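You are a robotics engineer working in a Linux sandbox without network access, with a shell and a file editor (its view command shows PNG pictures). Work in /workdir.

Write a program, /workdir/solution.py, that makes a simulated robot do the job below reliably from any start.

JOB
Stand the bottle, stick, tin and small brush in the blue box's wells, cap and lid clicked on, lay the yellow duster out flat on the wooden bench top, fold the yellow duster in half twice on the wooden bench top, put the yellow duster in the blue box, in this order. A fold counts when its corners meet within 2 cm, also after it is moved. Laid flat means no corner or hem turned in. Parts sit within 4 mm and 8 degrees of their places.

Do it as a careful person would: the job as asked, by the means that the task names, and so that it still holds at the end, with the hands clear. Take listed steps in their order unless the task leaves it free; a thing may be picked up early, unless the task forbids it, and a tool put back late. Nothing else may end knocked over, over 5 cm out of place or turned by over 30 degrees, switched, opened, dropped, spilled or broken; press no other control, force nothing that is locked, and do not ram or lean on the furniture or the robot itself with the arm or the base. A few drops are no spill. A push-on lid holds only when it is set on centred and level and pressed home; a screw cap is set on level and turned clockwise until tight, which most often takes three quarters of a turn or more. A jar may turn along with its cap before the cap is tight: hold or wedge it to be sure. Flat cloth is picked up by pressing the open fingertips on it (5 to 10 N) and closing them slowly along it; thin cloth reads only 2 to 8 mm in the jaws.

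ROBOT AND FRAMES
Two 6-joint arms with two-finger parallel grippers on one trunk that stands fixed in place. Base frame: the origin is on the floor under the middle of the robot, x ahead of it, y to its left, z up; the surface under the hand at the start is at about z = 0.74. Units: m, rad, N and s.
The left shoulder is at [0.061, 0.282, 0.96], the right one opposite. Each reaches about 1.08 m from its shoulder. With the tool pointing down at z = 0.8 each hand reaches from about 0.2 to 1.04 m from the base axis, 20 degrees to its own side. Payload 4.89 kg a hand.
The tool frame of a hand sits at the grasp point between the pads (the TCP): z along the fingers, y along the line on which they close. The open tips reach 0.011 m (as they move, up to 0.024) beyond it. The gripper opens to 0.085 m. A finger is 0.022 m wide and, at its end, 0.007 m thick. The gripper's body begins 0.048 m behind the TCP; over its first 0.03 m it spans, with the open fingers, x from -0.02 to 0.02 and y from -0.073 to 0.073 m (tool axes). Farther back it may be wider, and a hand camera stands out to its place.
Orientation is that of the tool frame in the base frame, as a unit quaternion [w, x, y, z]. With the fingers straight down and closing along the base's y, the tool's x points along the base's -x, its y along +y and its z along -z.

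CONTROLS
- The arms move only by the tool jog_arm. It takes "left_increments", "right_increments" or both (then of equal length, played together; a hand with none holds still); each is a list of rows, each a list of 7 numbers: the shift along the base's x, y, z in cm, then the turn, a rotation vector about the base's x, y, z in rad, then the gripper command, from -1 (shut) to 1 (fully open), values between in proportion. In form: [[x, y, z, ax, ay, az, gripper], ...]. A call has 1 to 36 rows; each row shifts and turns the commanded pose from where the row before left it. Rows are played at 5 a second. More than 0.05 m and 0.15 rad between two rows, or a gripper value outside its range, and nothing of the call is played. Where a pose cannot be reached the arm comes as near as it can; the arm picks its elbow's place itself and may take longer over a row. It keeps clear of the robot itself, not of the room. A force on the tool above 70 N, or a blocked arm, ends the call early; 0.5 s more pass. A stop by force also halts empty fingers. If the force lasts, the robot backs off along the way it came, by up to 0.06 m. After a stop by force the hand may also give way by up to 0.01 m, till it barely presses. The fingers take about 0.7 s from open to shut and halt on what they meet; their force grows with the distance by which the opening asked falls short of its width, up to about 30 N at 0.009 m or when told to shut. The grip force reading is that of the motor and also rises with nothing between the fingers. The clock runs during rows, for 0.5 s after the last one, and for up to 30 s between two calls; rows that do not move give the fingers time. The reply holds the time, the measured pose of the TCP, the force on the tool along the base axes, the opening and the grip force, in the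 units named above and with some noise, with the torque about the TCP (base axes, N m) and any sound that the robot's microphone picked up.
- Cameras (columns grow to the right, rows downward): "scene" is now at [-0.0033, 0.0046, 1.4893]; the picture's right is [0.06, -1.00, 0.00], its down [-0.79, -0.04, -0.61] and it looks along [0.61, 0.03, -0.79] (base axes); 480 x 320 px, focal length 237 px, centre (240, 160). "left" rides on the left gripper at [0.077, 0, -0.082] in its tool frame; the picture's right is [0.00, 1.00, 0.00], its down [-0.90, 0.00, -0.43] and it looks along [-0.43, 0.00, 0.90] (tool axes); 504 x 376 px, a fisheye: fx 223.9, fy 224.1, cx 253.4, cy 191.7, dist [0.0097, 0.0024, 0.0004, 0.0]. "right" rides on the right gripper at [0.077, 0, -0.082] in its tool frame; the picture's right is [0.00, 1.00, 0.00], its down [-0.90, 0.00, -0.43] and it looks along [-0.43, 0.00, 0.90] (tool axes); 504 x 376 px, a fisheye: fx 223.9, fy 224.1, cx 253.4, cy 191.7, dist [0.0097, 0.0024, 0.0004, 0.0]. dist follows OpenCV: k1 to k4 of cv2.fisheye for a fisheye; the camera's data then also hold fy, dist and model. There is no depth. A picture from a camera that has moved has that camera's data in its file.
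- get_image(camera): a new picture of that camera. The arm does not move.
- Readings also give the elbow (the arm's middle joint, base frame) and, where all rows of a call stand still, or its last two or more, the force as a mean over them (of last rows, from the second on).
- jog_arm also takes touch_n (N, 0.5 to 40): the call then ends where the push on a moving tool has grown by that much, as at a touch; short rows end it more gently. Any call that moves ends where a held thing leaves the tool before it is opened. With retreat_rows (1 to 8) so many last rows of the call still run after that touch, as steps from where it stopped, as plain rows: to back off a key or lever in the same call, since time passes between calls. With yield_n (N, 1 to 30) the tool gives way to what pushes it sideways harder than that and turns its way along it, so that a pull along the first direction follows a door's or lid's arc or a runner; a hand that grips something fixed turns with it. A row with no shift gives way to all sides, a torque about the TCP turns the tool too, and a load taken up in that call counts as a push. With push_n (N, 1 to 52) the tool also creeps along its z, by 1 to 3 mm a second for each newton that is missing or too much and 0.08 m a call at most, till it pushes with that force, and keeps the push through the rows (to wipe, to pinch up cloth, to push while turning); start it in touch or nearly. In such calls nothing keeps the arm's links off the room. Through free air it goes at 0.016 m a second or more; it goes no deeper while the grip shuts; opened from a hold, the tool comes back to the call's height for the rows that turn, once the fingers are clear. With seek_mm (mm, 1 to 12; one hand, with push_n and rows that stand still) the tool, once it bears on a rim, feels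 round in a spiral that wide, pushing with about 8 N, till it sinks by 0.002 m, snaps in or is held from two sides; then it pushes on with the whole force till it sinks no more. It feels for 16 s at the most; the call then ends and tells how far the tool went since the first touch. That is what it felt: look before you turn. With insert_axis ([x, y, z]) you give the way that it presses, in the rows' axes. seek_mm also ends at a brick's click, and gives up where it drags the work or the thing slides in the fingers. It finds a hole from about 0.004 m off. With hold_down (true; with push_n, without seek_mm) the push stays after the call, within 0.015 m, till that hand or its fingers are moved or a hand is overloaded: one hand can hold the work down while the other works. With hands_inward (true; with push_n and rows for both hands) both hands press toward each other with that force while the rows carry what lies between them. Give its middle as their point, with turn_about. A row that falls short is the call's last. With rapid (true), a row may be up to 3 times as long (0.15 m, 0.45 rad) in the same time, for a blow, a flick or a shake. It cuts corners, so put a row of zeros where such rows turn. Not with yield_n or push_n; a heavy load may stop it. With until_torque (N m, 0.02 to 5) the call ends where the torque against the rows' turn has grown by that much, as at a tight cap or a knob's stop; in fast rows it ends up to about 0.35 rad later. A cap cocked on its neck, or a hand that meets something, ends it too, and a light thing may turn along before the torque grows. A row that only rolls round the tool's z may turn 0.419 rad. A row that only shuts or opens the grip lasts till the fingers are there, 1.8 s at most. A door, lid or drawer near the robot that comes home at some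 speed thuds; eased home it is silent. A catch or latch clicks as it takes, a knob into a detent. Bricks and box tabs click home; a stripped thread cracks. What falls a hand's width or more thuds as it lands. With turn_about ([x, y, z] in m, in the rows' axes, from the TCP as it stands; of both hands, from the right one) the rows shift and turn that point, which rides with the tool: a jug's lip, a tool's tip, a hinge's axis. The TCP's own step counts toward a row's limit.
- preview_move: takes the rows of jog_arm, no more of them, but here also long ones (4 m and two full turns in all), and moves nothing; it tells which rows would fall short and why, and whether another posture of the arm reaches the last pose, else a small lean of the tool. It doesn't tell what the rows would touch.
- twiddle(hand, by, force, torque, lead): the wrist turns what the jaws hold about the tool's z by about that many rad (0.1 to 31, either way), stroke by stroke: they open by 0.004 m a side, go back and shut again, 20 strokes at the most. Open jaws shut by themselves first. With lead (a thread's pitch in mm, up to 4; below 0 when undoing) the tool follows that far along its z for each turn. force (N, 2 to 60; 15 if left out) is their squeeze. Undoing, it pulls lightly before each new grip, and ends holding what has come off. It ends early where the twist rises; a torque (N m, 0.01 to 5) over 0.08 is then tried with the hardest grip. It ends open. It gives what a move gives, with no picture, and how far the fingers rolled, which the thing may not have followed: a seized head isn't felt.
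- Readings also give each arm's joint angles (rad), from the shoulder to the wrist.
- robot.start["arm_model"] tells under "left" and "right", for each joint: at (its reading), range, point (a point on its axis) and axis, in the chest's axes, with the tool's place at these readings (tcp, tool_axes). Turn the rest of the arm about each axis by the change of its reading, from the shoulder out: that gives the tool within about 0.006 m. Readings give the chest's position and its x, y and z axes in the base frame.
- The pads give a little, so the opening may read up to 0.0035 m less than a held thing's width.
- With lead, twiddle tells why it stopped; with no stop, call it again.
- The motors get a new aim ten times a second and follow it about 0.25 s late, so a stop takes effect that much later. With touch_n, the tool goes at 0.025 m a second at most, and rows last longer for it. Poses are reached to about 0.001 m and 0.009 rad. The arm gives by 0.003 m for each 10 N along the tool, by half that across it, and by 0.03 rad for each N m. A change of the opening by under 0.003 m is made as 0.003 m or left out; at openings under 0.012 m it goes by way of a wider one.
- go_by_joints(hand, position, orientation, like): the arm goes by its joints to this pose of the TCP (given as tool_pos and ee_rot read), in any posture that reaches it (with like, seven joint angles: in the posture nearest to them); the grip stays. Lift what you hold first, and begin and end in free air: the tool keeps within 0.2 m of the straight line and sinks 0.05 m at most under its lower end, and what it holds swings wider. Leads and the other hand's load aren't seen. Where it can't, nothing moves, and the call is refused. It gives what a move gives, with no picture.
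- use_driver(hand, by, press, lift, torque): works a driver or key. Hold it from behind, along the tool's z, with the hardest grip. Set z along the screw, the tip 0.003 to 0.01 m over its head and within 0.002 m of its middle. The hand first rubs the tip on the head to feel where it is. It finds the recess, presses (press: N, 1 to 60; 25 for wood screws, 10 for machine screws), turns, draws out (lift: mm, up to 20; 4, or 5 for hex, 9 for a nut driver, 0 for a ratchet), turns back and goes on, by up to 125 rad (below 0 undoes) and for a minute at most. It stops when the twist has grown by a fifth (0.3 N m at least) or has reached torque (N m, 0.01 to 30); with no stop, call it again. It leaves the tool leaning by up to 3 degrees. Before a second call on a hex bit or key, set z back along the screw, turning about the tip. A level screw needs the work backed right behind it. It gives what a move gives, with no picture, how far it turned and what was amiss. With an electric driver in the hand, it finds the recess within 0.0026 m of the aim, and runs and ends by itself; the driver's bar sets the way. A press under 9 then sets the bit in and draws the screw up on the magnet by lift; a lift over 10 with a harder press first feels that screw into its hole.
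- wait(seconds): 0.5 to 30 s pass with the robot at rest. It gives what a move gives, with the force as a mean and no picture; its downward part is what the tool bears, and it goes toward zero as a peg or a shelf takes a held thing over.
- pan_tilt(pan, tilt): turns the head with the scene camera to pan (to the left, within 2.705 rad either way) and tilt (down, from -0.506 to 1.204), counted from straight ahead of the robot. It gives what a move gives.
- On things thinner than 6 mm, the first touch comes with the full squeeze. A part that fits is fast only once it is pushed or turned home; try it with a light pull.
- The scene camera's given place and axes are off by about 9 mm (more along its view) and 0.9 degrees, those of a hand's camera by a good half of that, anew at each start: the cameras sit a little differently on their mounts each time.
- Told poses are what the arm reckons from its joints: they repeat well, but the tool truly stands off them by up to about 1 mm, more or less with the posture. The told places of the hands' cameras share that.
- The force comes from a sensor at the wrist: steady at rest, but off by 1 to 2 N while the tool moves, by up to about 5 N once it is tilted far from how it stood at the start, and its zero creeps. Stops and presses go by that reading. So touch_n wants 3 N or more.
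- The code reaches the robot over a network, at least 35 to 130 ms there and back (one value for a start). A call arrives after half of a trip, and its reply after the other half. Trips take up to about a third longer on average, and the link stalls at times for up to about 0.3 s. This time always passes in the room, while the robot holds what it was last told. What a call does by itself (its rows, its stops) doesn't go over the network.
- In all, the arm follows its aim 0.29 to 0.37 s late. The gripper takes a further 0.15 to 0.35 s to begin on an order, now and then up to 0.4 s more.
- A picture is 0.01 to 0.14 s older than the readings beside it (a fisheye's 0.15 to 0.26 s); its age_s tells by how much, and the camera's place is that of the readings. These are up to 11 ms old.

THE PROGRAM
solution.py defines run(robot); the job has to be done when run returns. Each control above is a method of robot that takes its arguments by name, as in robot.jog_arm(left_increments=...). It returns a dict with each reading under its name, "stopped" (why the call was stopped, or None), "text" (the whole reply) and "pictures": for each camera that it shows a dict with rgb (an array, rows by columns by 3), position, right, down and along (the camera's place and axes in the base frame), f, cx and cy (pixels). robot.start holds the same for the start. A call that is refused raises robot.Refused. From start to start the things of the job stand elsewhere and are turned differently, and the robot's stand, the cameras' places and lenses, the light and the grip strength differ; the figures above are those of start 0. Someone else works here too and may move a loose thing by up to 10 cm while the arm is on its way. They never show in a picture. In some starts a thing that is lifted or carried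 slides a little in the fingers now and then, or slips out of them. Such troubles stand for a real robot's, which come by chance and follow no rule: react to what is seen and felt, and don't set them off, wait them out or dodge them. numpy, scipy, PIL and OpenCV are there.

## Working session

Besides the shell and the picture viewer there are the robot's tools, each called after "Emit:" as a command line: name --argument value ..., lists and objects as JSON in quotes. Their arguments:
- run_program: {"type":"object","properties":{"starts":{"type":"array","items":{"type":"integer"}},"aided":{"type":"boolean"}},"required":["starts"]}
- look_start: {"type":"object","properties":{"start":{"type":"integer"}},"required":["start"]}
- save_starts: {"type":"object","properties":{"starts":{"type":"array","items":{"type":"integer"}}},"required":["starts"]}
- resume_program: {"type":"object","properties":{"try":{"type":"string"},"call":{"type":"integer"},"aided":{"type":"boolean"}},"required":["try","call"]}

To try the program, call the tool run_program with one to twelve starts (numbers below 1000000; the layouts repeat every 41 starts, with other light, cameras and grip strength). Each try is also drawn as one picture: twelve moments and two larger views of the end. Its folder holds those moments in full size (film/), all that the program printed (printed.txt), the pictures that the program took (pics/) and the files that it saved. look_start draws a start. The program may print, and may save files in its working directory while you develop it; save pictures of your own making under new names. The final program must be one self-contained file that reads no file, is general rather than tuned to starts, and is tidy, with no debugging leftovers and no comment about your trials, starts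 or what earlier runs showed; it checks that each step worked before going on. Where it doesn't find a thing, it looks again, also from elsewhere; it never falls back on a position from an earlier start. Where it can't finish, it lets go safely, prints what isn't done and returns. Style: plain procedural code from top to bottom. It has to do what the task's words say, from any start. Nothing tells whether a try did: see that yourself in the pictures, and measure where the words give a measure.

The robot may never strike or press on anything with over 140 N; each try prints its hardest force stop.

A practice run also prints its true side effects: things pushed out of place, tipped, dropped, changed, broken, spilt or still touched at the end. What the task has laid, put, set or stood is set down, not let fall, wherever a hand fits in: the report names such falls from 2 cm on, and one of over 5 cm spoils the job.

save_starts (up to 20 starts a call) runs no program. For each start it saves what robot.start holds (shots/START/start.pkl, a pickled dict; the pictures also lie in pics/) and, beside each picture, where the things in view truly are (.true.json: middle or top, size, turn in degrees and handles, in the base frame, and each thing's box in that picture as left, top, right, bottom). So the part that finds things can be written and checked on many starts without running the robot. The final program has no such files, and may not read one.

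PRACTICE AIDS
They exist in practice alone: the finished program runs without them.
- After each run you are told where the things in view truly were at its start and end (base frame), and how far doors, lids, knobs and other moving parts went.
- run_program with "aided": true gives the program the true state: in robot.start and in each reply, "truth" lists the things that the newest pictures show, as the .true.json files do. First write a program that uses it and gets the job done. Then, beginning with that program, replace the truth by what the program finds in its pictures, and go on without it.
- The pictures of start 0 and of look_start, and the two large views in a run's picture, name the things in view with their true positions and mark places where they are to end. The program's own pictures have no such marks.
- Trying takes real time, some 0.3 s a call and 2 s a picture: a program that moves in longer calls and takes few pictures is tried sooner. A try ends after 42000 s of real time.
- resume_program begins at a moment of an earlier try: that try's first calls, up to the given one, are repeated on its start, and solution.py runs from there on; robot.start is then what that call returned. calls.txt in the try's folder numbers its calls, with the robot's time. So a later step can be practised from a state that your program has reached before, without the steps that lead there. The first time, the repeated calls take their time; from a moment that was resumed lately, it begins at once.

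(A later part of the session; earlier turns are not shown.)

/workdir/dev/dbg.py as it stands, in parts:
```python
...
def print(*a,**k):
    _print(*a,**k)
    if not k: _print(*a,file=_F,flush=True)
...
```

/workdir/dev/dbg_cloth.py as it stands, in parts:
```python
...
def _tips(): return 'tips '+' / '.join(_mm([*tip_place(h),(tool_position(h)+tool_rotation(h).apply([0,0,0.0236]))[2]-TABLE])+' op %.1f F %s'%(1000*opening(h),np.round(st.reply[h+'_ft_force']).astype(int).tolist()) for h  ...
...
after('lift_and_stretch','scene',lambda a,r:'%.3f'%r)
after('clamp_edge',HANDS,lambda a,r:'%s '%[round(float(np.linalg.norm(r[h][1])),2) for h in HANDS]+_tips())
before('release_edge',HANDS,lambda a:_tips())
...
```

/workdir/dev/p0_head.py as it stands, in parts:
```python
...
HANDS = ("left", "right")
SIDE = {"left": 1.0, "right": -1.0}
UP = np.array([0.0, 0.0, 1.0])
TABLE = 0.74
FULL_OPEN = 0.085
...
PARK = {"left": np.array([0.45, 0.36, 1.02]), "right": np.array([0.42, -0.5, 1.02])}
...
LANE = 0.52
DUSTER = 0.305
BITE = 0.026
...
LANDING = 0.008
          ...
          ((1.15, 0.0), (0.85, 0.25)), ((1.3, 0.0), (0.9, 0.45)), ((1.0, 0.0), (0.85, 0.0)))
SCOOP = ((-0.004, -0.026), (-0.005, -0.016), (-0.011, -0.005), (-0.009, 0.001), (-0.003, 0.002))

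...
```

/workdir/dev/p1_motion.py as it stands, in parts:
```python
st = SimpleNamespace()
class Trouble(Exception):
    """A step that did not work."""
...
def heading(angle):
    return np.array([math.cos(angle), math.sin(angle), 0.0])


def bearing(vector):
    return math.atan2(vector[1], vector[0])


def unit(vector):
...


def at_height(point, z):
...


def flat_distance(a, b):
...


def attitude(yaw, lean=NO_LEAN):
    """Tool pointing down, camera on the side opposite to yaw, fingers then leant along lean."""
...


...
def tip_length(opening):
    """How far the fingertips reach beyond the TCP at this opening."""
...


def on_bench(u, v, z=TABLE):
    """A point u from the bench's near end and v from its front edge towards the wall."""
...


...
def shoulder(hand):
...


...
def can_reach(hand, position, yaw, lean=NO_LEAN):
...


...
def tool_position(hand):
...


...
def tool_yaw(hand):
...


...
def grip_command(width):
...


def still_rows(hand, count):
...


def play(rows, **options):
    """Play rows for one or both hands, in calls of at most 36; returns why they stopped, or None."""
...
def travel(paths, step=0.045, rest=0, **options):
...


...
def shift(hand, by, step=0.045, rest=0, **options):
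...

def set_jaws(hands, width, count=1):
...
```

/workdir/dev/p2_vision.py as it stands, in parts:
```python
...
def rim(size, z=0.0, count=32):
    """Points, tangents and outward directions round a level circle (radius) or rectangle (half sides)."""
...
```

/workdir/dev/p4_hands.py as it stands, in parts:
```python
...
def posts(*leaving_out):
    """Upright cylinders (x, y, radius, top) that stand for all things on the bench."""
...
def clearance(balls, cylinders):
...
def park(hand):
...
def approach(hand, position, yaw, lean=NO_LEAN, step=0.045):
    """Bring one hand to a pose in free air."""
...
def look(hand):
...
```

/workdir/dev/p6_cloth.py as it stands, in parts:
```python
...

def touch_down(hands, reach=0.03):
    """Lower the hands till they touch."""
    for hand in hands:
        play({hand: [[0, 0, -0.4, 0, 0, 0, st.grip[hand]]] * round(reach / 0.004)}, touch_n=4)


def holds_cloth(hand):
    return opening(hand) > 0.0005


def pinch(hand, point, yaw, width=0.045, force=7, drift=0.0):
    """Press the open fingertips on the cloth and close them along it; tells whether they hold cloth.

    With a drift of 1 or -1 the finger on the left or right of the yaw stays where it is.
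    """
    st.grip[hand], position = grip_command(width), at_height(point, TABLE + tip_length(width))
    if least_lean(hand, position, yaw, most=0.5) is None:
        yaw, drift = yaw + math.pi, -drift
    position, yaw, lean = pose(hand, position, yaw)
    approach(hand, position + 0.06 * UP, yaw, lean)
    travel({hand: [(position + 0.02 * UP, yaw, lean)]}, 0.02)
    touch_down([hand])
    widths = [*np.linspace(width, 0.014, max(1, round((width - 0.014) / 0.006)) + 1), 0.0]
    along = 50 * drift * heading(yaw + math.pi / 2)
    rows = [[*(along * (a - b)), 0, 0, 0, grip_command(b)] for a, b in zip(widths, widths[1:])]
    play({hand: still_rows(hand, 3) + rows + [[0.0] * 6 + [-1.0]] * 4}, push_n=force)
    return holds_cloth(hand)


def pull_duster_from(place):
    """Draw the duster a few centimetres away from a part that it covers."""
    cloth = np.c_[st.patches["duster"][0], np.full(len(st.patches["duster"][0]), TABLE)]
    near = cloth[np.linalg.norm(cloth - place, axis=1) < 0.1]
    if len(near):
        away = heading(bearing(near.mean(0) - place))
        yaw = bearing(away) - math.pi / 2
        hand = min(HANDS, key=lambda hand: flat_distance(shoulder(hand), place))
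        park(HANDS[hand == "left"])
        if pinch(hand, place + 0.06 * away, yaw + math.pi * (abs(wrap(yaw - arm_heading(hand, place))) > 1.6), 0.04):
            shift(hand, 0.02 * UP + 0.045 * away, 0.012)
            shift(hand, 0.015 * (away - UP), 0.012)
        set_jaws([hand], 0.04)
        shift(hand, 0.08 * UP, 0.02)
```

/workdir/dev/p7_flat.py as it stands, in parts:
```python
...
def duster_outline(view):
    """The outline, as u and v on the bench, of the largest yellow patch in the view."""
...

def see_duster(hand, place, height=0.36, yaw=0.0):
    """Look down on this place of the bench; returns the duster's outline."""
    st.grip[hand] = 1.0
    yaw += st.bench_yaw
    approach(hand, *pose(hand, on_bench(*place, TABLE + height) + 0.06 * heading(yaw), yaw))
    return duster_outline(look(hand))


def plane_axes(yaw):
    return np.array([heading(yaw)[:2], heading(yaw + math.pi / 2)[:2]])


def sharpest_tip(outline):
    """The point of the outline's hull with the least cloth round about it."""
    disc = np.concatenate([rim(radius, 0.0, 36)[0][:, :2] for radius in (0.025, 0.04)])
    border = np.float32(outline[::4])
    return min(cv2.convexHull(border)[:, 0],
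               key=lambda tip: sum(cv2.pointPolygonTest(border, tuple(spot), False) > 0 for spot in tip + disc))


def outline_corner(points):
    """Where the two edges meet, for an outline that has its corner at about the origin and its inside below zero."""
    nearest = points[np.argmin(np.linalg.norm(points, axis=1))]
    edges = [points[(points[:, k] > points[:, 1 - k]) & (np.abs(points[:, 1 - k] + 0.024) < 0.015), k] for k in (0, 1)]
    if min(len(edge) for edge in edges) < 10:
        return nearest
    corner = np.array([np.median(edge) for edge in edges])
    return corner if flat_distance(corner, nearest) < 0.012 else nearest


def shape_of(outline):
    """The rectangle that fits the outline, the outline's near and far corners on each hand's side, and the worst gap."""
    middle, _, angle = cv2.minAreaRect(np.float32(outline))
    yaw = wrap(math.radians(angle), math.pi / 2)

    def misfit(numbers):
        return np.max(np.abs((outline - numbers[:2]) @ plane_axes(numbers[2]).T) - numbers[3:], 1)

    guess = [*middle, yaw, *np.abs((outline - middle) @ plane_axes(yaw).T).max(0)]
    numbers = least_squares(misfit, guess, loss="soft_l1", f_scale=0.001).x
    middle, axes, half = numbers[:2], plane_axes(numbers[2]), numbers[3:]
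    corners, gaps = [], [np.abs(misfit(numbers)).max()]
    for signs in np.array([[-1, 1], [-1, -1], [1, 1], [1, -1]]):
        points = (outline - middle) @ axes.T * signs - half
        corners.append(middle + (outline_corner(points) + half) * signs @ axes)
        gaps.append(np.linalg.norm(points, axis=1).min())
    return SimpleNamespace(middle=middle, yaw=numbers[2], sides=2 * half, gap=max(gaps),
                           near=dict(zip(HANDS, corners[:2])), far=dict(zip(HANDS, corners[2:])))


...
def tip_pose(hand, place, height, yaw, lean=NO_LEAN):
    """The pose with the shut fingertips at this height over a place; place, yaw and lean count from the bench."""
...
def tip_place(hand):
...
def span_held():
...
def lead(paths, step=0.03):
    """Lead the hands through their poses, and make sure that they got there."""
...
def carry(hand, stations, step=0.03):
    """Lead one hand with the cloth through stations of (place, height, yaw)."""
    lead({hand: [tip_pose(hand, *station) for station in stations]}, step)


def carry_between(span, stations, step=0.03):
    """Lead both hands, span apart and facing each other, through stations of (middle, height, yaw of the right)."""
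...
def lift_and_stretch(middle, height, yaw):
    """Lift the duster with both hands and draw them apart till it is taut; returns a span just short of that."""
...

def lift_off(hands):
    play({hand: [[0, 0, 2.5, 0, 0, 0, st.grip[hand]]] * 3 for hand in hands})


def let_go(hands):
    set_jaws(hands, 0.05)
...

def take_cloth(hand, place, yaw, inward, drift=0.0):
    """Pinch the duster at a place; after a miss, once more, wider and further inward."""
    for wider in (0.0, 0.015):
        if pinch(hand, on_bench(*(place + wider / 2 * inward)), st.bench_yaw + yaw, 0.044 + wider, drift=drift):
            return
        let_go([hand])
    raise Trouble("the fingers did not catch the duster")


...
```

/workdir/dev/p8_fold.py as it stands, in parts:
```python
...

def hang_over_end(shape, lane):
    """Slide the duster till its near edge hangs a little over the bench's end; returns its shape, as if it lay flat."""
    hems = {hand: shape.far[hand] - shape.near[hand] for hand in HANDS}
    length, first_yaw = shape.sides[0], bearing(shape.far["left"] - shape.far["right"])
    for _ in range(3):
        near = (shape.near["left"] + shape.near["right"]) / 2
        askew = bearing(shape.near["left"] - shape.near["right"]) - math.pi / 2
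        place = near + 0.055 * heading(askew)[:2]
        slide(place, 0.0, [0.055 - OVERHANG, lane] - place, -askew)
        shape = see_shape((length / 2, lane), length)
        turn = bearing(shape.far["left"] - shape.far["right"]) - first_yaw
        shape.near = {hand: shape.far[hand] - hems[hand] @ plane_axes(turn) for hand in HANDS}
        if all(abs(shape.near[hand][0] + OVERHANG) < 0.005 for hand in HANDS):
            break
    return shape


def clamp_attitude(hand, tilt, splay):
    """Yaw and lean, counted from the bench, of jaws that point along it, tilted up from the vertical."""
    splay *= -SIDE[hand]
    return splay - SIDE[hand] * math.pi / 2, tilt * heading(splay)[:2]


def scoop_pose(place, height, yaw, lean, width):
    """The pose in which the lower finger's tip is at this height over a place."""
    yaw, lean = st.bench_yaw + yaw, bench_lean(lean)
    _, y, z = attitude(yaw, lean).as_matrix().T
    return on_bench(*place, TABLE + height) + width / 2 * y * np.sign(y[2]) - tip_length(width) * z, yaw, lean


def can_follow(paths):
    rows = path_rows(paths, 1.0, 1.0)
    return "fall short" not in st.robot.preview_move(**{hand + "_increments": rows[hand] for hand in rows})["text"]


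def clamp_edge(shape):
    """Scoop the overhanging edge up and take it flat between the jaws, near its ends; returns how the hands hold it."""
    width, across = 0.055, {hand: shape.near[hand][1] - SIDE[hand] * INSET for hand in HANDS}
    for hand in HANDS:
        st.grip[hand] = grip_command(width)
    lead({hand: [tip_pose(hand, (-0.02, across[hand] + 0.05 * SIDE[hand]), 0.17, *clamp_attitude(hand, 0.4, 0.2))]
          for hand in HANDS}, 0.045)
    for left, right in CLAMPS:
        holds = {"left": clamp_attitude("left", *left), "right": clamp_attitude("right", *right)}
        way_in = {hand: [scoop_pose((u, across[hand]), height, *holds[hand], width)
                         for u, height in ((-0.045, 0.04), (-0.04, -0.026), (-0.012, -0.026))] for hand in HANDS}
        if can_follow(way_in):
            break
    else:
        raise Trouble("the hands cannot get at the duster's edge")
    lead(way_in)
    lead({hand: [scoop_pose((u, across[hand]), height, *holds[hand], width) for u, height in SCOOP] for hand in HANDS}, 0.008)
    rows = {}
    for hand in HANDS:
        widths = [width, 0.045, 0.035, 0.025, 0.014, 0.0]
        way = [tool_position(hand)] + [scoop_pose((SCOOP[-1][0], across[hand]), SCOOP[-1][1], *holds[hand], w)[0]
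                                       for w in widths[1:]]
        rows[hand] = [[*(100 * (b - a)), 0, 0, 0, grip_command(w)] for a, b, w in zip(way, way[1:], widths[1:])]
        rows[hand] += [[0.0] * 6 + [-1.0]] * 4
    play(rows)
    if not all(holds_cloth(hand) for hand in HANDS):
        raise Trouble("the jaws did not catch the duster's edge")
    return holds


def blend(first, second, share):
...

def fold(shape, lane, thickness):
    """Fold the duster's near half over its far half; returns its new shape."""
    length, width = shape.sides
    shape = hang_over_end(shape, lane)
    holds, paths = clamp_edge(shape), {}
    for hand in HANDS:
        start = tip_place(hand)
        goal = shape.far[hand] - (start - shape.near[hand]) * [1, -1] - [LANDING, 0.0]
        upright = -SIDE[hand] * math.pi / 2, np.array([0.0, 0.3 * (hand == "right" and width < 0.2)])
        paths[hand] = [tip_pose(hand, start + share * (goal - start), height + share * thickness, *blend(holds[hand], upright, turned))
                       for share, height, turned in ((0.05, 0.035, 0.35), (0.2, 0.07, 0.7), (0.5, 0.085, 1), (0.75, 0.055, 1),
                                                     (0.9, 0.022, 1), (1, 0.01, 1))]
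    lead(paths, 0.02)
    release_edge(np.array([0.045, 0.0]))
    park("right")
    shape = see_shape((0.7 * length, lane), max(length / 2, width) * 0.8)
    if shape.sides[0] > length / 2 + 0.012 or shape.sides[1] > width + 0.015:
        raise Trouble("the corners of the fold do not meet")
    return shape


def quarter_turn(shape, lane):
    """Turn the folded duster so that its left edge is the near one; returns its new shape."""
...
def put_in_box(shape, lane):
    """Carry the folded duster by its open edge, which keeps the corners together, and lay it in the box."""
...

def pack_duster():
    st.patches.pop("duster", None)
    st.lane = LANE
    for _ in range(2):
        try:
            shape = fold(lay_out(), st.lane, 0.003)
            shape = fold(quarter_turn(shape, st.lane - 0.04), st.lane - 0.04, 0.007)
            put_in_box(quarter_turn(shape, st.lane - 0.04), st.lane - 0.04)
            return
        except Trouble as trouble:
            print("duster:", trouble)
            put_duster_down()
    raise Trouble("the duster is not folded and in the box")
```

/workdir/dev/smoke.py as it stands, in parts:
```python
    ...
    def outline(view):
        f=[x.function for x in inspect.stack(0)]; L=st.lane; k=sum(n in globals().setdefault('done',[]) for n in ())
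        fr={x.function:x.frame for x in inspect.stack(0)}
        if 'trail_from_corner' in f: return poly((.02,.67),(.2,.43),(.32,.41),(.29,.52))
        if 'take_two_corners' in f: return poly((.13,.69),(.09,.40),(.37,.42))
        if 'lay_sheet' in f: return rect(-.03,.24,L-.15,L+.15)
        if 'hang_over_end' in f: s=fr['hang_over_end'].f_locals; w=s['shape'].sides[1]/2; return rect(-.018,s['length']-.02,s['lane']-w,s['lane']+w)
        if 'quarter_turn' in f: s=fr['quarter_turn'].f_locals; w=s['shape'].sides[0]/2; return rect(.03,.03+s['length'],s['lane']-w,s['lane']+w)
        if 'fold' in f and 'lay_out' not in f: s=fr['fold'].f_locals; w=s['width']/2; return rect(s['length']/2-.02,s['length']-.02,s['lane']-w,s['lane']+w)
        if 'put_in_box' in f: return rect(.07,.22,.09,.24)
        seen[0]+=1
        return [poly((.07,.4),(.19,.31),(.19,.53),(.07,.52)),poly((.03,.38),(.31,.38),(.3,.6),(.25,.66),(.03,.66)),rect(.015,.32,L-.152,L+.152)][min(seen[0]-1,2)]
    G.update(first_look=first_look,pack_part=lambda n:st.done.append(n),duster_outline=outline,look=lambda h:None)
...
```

View /tmp/m.png

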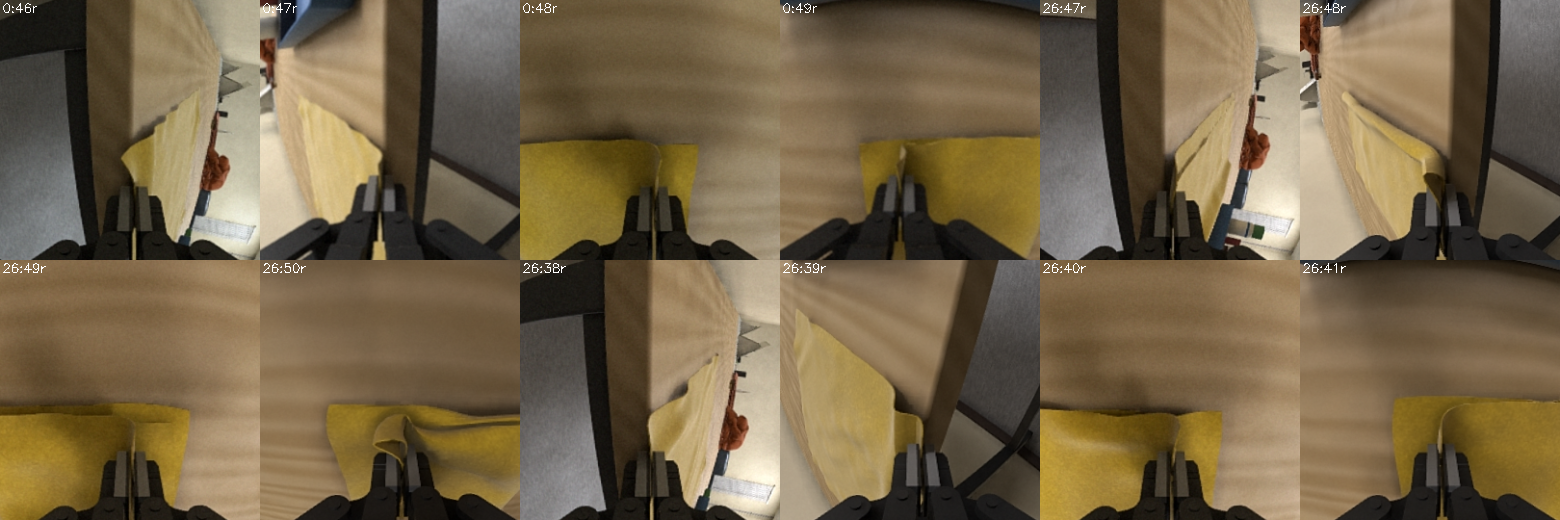

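```bash
cd /workdir/dev; python3 - <<'E'
s=open('p6_cloth.py').read()
i=s.index('def pinch('); j=s.index('def pull_duster_from')
s=s[:i]+'''def level_pose(hand, points, yaw, width):
    """The pose nearest to upright at this yaw that has both open fingertips on the first point, and serves for the others."""
    options = [(2 * abs(tilt) + abs(turn) + flip / 3, yaw + turn + flip, tilt) for flip in (0.0, math.pi)
               for turn in np.arange(-3, 4) * 0.4 for tilt in np.arange(-14, 15) * 0.05]
    for _, yaw, tilt in sorted(options):
        lean = tilt * heading(yaw)[:2]
        back = 0.011 * abs(math.sin(tilt)) * UP - attitude(yaw, lean).apply([0, 0, tip_length(width)])
        if all(can_reach(hand, point + back + z * UP, yaw, lean) for point in points for z in (0.0, 0.07)):
            return points[0] + back, yaw, lean
    raise Trouble("the %s hand cannot reach the duster" % hand)


def come_down(hand, position, yaw, lean):
    """Bring the hand over a pose and lower it till it touches."""
    approach(hand, position + 0.06 * UP, yaw, lean)
    travel({hand: [(position + 0.022 * UP, yaw, lean)]}, 0.02)
    play({hand: [[0, 0, -0.4, 0, 0, 0, st.grip[hand]]] * 8}, touch_n=4)


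def pinch(hand, point, yaw, width, inward=np.zeros(3)):
    """Press the open fingertips on the cloth and close them along it; tells whether they hold cloth.

    The finger on the inward side, if one is given, stays where it is.
    """
    st.grip[hand] = grip_command(width)
    position, yaw, lean = level_pose(hand, [at_height(point, TABLE)], yaw, width)
    come_down(hand, position, yaw, lean)
    widths = [*np.linspace(width, 0.014, round((width - 0.014) / 0.006) + 1), 0.0]
    closing = heading(yaw + math.pi / 2)
    drift = 50 * np.sign(inward @ closing) * closing
    rows = [[*(drift * (a - b)), 0, 0, 0, grip_command(b)] for a, b in zip(widths, widths[1:])]
    play({hand: still_rows(hand, 3) + rows + [[0.0] * 6 + [-1.0]] * 4}, push_n=7)
    return holds_cloth(hand)


'''+s[j:]
i=s.index('def touch_down'); j=s.index('def holds_cloth')
s=s[:i]+s[j:]
open('p6_cloth.py','w').write(s)

s=open('p7_flat.py').read()
i=s.index('def see_duster('); j=s.index('def plane_axes')
s=s[:i]+'''def see_duster(hand, place, height=0.36, yaw=0.0):
    """Look down on this place of the bench, from nearer the shoulder if need be; returns the duster's outline."""
    st.grip[hand], yaw = 1.0, st.bench_yaw + yaw
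    target = on_bench(*place) + 0.03 * heading(yaw)
    out = heading(bearing(target - shoulder(hand)))
    for tilt in np.arange(0.0, 0.8, 0.05):
        position = target + height * (math.cos(tilt) * UP - math.sin(tilt) * out)
        if can_reach(hand, position, yaw, tilt * out[:2]):
            approach(hand, position, yaw, tilt * out[:2])
            return duster_outline(look(hand))
    raise Trouble("the %s hand cannot look at the duster" % hand)


def find_duster():
    """The duster's outline, wherever on the work place it lies."""
    for place in ((0.18, LANE), (0.3, 0.3), (0.15, 0.25)):
        try:
            outline = see_duster("left", place)
        except Trouble:
            continue
        middle = (outline.min(0) + outline.max(0)) / 2
        return outline if flat_distance(middle, place) < 0.12 else see_duster("left", middle)
    raise Trouble("the duster is not to be seen")


'''+s[j:]
i=s.index('def sharpest_tip('); j=s.index('def outline_corner')
s=s[:i]+'''def sharpest_tip(outline):
    """The point of the outline's hull, clear of the box and the bench's end, with the least cloth round about it."""
    disc = np.concatenate([rim(radius, 0.0, 36)[0][:, :2] for radius in (0.025, 0.04)])
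    border, cylinders = np.float32(outline[::4]), posts()
    tips = [tip for tip in cv2.convexHull(border)[:, 0]
            if tip[0] > 0.02 and clearance(np.array([[*on_bench(*tip), 0.035]]), cylinders) > 0]
    return min(tips, default=None,
               key=lambda tip: sum(cv2.pointPolygonTest(border, tuple(spot), False) > 0 for spot in tip + disc))


'''+s[j:]
i=s.index('def take_cloth(')
s=s[:i]+'''def take_cloth(hand, place, yaw, inward=np.zeros(2)):
    """Pinch the duster at a place; after a miss, once more, wider and further inward."""
    for wider in (0.0, 0.015):
        if pinch(hand, on_bench(*(place + 0.8 * wider * inward)), st.bench_yaw + yaw, 0.044 + wider,
                 on_bench(*inward) - on_bench(0.0, 0.0)):
            return
        let_go([hand])
    raise Trouble("the fingers did not catch the duster")


def outline_ring(outline, tip, radius):
    return outline[np.abs(np.linalg.norm(outline - tip, axis=1) - radius) < 0.003]


def take_tip(outline, tip, bite):
    """Pinch the duster with the left hand inside a tip of its outline, or in its middle if there is none."""
    if tip is None:
        take_cloth("left", outline.mean(0), 0.0)
    else:
        inward = unit(outline_ring(outline, tip, 0.04).mean(0) - tip)
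        take_cloth("left", tip + bite * inward, bearing(inward))


def take_hem(hand, outline, corner, towards, distance=0.022):
    """Pinch the hem that leads from a corner towards a place, so that the ridge between the fingers runs along it."""
    along, inward = plane_axes(bearing(towards - corner))
    inward *= np.sign((outline.mean(0) - corner) @ inward)
    take_cloth(hand, corner + distance * along + 0.031 * inward, bearing(along), inward)


def trail_from_corner(outline):
    """Hang the duster from a tip and trail it over the bench top. Its tail is a corner: go on till the held tip is one too."""
    tip, yaw, landing = sharpest_tip(outline), -0.72, np.array([0.38, LANE - 0.16])
    along = heading(yaw)[:2]
    for bite, length in ((0.026, 0.35), (0.026, 0.33), (0.045, 0.32), (0.026, 0.31), (0.045, 0.3)):
        take_tip(outline, tip, bite)
        carry("left", [(tip_place("left"), 0.3, tool_yaw("left") - st.bench_yaw), (landing, 0.42, yaw)], 0.045)
        carry("left", [(landing - way * along, height, yaw)
                       for way, height in ((0.1, 0.32), (0.22, 0.19), (0.33, 0.07), (0.4, 0.04), (0.48, 0.03))], 0.035)
        outline = see_duster("right", landing - 0.12 * along, 0.24, yaw + math.pi)
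        tip = max(outline, key=lambda place: (place - landing) @ along)
        if flat_distance(tip, tip_place("left")) > length:
            return outline, tip
        let_go(["left"])
        park("right")
    raise Trouble("no corner of the duster was found")


def take_two_corners(outline):
    """Hang the duster from a corner and from a hem beside the opposite one: a neighbouring corner hangs lowest."""
    outline, tail = trail_from_corner(outline)
    aside = plane_axes(bearing(tip_place("left") - tail))[1]
    hem = max(outline_ring(outline, tail, 0.1), key=lambda place: abs((place - tail) @ aside) - 0.2 * place[1])
    take_hem("right", outline, tail, hem, 0.1)
    across, start, yaw = heading(math.pi / 4)[:2], np.array([0.03, LANE - 0.17]), 3 * math.pi / 4
    span = lift_and_stretch(start + 0.03 * across, 0.28, yaw)
    carry_between(span, [(start + way * across, height, yaw) for way, height in
                         ((0.0, 0.25), (0.07, 0.17), (0.16, 0.08), (0.22, 0.04), (0.31, 0.03))], 0.025)
    let_go(["right"])
    outline = see_duster("right", start + 0.1 * across, 0.24, math.pi / 2)
    take_hem("right", outline, outline[np.argmin(outline @ across)], tip_place("left"))


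def draw_sheet(span, stations):
    carry_between(span, [(np.array([u, LANE]), height, math.pi / 2) for u, height in stations], 0.025)


def lay_sheet():
    """Trail the duster, hanging from two corners, along the bench top, and let the held hem fall open over its end."""
    span = lift_and_stretch(np.array([0.33, LANE]), 0.31, math.pi / 2)
    if not 0.17 < span < 0.31:
        raise Trouble("the hands do not hold two neighbouring corners")
    draw_sheet(span, ((0.36, 0.29), (0.31, 0.24), (0.2, 0.14), (0.1, 0.05), (0.05, 0.025), (-0.02, 0.018)))
    let_go(HANDS)
    park("right")


def slide(place, yaw, by, turn=0.0):
    """Press the left hand's open fingertips on the flat duster, and shift and turn it with them."""
    st.grip["left"] = 1.0
    come_down("left", *level_pose("left", [on_bench(*place), on_bench(*(place + by))], st.bench_yaw + yaw, FULL_OPEN))
    count = max(2, math.ceil(np.linalg.norm(by) / 0.012), math.ceil(abs(turn) / 0.08))
    step = [*(100 * by @ plane_axes(st.bench_yaw) / count), 0, 0, 0, TURN_SLIP * turn / count, 1.0]
    play({"left": still_rows("left", 2) + [step] * count + still_rows("left", 1)}, push_n=4)
    lift_off(["left"])


def see_shape(middle, length):
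    """The duster's shape, seen from no higher than its length asks."""
    return shape_of(see_duster("left", middle, 0.09 + length))


def put_duster_down():
    """Leave the duster on the bench top, whichever hands hold it."""
    holding = [hand for hand in HANDS if st.grip[hand] == -1]
    try:
        if holding:
            play({hand: [[0, 0, 2.5, 0, 0, 0, -1.0]] * 3 for hand in holding})
        if len(holding) == 2:
            draw_sheet(np.clip(span_held(), 0.13, 0.24), ((0.08, 0.2), (0.3, 0.035)))
        elif holding:
            hand, other = holding[0], HANDS[holding[0] == "left"]
            approach(other, *(tip_pose(other, (-0.03, LANE + 0.15), 0.3, 0.0) if other == "left" else (PARK[other], 0.0)))
            carry(hand, [((u, LANE - 0.08), height, tool_yaw(hand) - st.bench_yaw) for u, height in ((0.1, 0.22), (0.3, 0.035))])
    except Trouble as trouble:
        print("duster:", trouble)
    set_jaws(HANDS, 0.05)
    for hand in HANDS:
        if tool_position(hand)[2] < TABLE + 0.12:
            shift(hand, 0.1 * UP, 0.025)
    park("right")


def lay_out():
    """Lay the duster out flat; returns its shape."""
    park("right")
    for attempt in range(8):
        outline = find_duster()
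        shape = shape_of(outline)
        if outline[:, 0].min() < 0.003 and shape.area > 0.035:
            far = (shape.far["left"] + shape.far["right"]) / 2
            turn = np.clip(math.pi / 2 - bearing(shape.far["left"] - shape.far["right"]), -0.3, 0.3)
            slide(far - [0.045, 0.0], 0.0, [max(DUSTER + 0.022, far[0] + 0.02), LANE] - far, turn)
            outline = find_duster()
            shape = shape_of(outline)
        if min(shape.sides) > DUSTER - 0.012 and shape.gap < 0.012 + 0.001 * attempt:
            return shape
        ends = max([(shape.near["left"], shape.near["right"]), (shape.near["right"], shape.far["right"])],
                   key=lambda ends: flat_distance(*ends))
        if flat_distance(*ends) > 0.25 and shape.area > 0.055 and attempt != 4:
            take_hem("left", outline, *ends)
            take_hem("right", outline, *ends[::-1])
        else:
            take_two_corners(outline)
        lay_sheet()
    raise Trouble("the duster does not lie flat")
'''
s=s.replace("sides=2 * half, gap=max(gaps),","sides=2 * half, gap=max(gaps), area=cv2.contourArea(np.float32(outline)),")
s=s.replace('''    """Lead one hand with the cloth through stations of (place, height, yaw)."""''','''    """Lead one hand with the cloth through stations of (place, height, yaw)."""''')
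s=s.replace('''def lift_off(hands):
    play({hand: [[0, 0, 2.5, 0, 0, 0, st.grip[hand]]] * 3 for hand in hands})
''','''def lift_off(hands):
    """Raise the hands off the duster, and draw them in a little."""
    play({hand: [[*(-0.6 * heading(bearing(tool_position(hand) - shoulder(hand)))[:2]), 2.5, 0, 0, 0, st.grip[hand]]] * 3
          for hand in hands})
''')
open('p7_flat.py','w').write(s)

s=open('p8_fold.py').read()
i=s.index('def hang_over_end'); j=s.index('def clamp_attitude')
s=s[:i]+'''def hang_over_end(shape, lane):
    """Slide the duster till its near edge hangs a little over the bench's end; returns its shape, as if it lay flat."""
    lengths = {hand: flat_distance(shape.far[hand], shape.near[hand]) for hand in HANDS}
    for _ in range(3):
        near = (shape.near["left"] + shape.near["right"]) / 2
        askew = bearing(shape.near["left"] - shape.near["right"]) - math.pi / 2
        place = near + 0.055 * heading(askew)[:2]
        slide(place, 0.0, [0.055 - OVERHANG, lane] - place, -askew)
        shape = see_shape((lengths["left"] / 2, lane), max(shape.sides))
        for hand in HANDS:
            shape.near[hand] = shape.far[hand] + lengths[hand] * unit(shape.near[hand] - shape.far[hand])
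        if all(abs(shape.near[hand][0] + OVERHANG) < 0.006 for hand in HANDS):
            break
    return shape


'''+s[j:]
i=s.index('def clamp_attitude'); j=s.index('def scoop_pose')
s=s[:i]+s[j:]
i=s.index('def can_follow'); j=s.index('    rows = {}\n    for hand in HANDS:\n        widths')
s=s[:i]+'''def clamp_edge(shape):
    """Scoop the overhanging edge up and take it flat between the jaws, near its ends."""
    width, across = 0.06, {hand: shape.near[hand][1] - SIDE[hand] * INSET for hand in HANDS}
    for hand in HANDS:
        st.grip[hand] = grip_command(width)
    lead({hand: [tip_pose(hand, (-0.02, across[hand] + 0.04 * SIDE[hand]), 0.17, CLAMP[hand][0], 0.4 * CLAMP[hand][1])]
          for hand in HANDS}, 0.045)
    for way, step in ((((-0.03, 0.04), (-0.028, -0.028), (-0.012, -0.028)), 0.025), (SCOOP, 0.008)):
        lead({hand: [scoop_pose((u, across[hand]), height, *CLAMP[hand], width) for u, height in way] for hand in HANDS}, step)
'''+s[j:]
s=s.replace("widths = [width, 0.045, 0.035, 0.025, 0.014, 0.0]","widths = [width, 0.048, 0.036, 0.025, 0.014, 0.0]")
s=s.replace("*holds[hand], w)","*CLAMP[hand], w)").replace("    return holds\n","")
s=s.replace("    holds, paths = clamp_edge(shape), {}\n","    clamp_edge(shape)\n    paths = {}\n").replace("blend(holds[hand]","blend(CLAMP[hand]")
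s=s.replace("def fold(shape, lane, thickness):","def fold(shape, lane, thickness, landing):").replace("[LANDING, 0.0]","[landing[hand], 0.0]")
i=s.index('def pack_duster')
s=s[:i]+'''def pack_duster():
    st.patches.pop("duster", None)
    lane = LANE - 0.04
    for _ in range(6):
        try:
            shape = fold(lay_out(), LANE, 0.003, {"left": 0.0, "right": 0.005})
            shape = fold(quarter_turn(shape, lane), lane, 0.007, {"left": 0.008, "right": 0.008})
            put_in_box(quarter_turn(shape, lane), lane)
            return
        except Trouble as trouble:
            print("duster:", trouble)
            put_duster_down()
    raise Trouble("the duster is not folded and in the box")
'''
open('p8_fold.py','w').write(s)

s=open('p0_head.py').read()
i=s.index('DUSTER ='); j=s.index('SCOOP =')
s=s[:i]+'''DUSTER = 0.31
OVERHANG = 0.022
INSET = 0.026
TURN_SLIP = 1.09
CLAMP = {"left": (-math.pi / 2, np.array([1.1, 0.0])), "right": (math.pi / 2 + 0.2, np.array([0.69, 0.14]))}
'''+s[j:]
s=s.replace("SCOOP = ((-0.004, -0.026),","SCOOP = ((-0.004, -0.028),")
open('p0_head.py','w').write(s)

s=open('dbg_cloth.py').read()
s=s.replace("""lambda a,r:'%s '%[round(float(np.linalg.norm(r[h][1])),2) for h in HANDS]+_tips())""","lambda a,r:_tips())")
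open('dbg_cloth.py','w').write(s)
s=open('smoke.py').read()
s=s.replace("L=st.lane;","L=G['LANE'];").replace("s['length']-.02,s['lane']-w,s['lane']+w)\n        if 'quarter","s['lengths']['left']-.022,s['lane']-w,s['lane']+w)\n        if 'quarter")
s=s.replace("rect(.015,.32,L-.152,L+.152)][min(seen[0]-1,2)]","rect(-.01,.25,L-.152,L+.152),rect(.015,.32,L-.152,L+.152)][min(seen[0]-1,3)]")
open('smoke.py','w').write(s)
E
echo "TCAP=900; _VAR={}" > dbg_v.py; sed -n '/^def clamp_edge/,/^def blend/p' p8_fold.py; ./build.sh dbg.py dbg_cloth.py dbg_var.py dbg_v.py; python3 smoke.py 0 1 2 3 13 18 39 25 2>&1 | tail -30 | cut -c1-200
```

```text
def clamp_edge(shape):
    """Scoop the overhanging edge up and take it flat between the jaws, near its ends."""
    width, across = 0.06, {hand: shape.near[hand][1] - SIDE[hand] * INSET for hand in HANDS}
    for hand in HANDS:
        st.grip[hand] = grip_command(width)
    lead({hand: [tip_pose(hand, (-0.02, across[hand] + 0.04 * SIDE[hand]), 0.17, CLAMP[hand][0], 0.4 * CLAMP[hand][1])]
          for hand in HANDS}, 0.045)
    for way, step in ((((-0.03, 0.04), (-0.028, -0.028), (-0.012, -0.028)), 0.025), (SCOOP, 0.008)):
        lead({hand: [scoop_pose((u, across[hand]), height, *CLAMP[hand], width) for u, height in way] for hand in HANDS}, step)
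    rows = {}
    for hand in HANDS:
        widths = [width, 0.048, 0.036, 0.025, 0.014, 0.0]
        way = [tool_position(hand)] + [scoop_pose((SCOOP[-1][0], across[hand]), SCOOP[-1][1], *CLAMP[hand], w)[0]
                                       for w in widths[1:]]
        rows[hand] = [[*(100 * (b - a)), 0, 0, 0, grip_command(w)] for a, b, w in zip(way, way[1:], widths[1:])]
        rows[hand] += [[0.0] * 6 + [-1.0]] * 4
    play(rows)
    if not all(holds_cloth(hand) for hand in HANDS):
        raise Trouble("the jaws did not catch the duster's edge")


def blend(first, second, share):
1664 ../solution.py
IN BOX spread 196
0 ok, time 287
IN BOX spread 197
1 ok, time 285
IN BOX spread 195
2 ok, time 290
IN BOX spread 196
3 ok, time 286
IN BOX spread 196
13 ok, time 286
IN BOX spread 196
18 ok, time 287
IN BOX spread 196
39 ok, time 286
duster: the left hand cannot reach [0.34 0.46 0.79]
duster: the left hand cannot reach [0.31 0.43 0.79]
duster: the left hand cannot reach [0.31 0.43 0.79]
duster: the left hand cannot reach [0.31 0.43 0.79]
duster: the left hand cannot reach [0.31 0.43 0.79]
duster: the left hand cannot reach [0.31 0.43 0.79]
Not done: the duster is not folded and in the box
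25 ok, time 276
```

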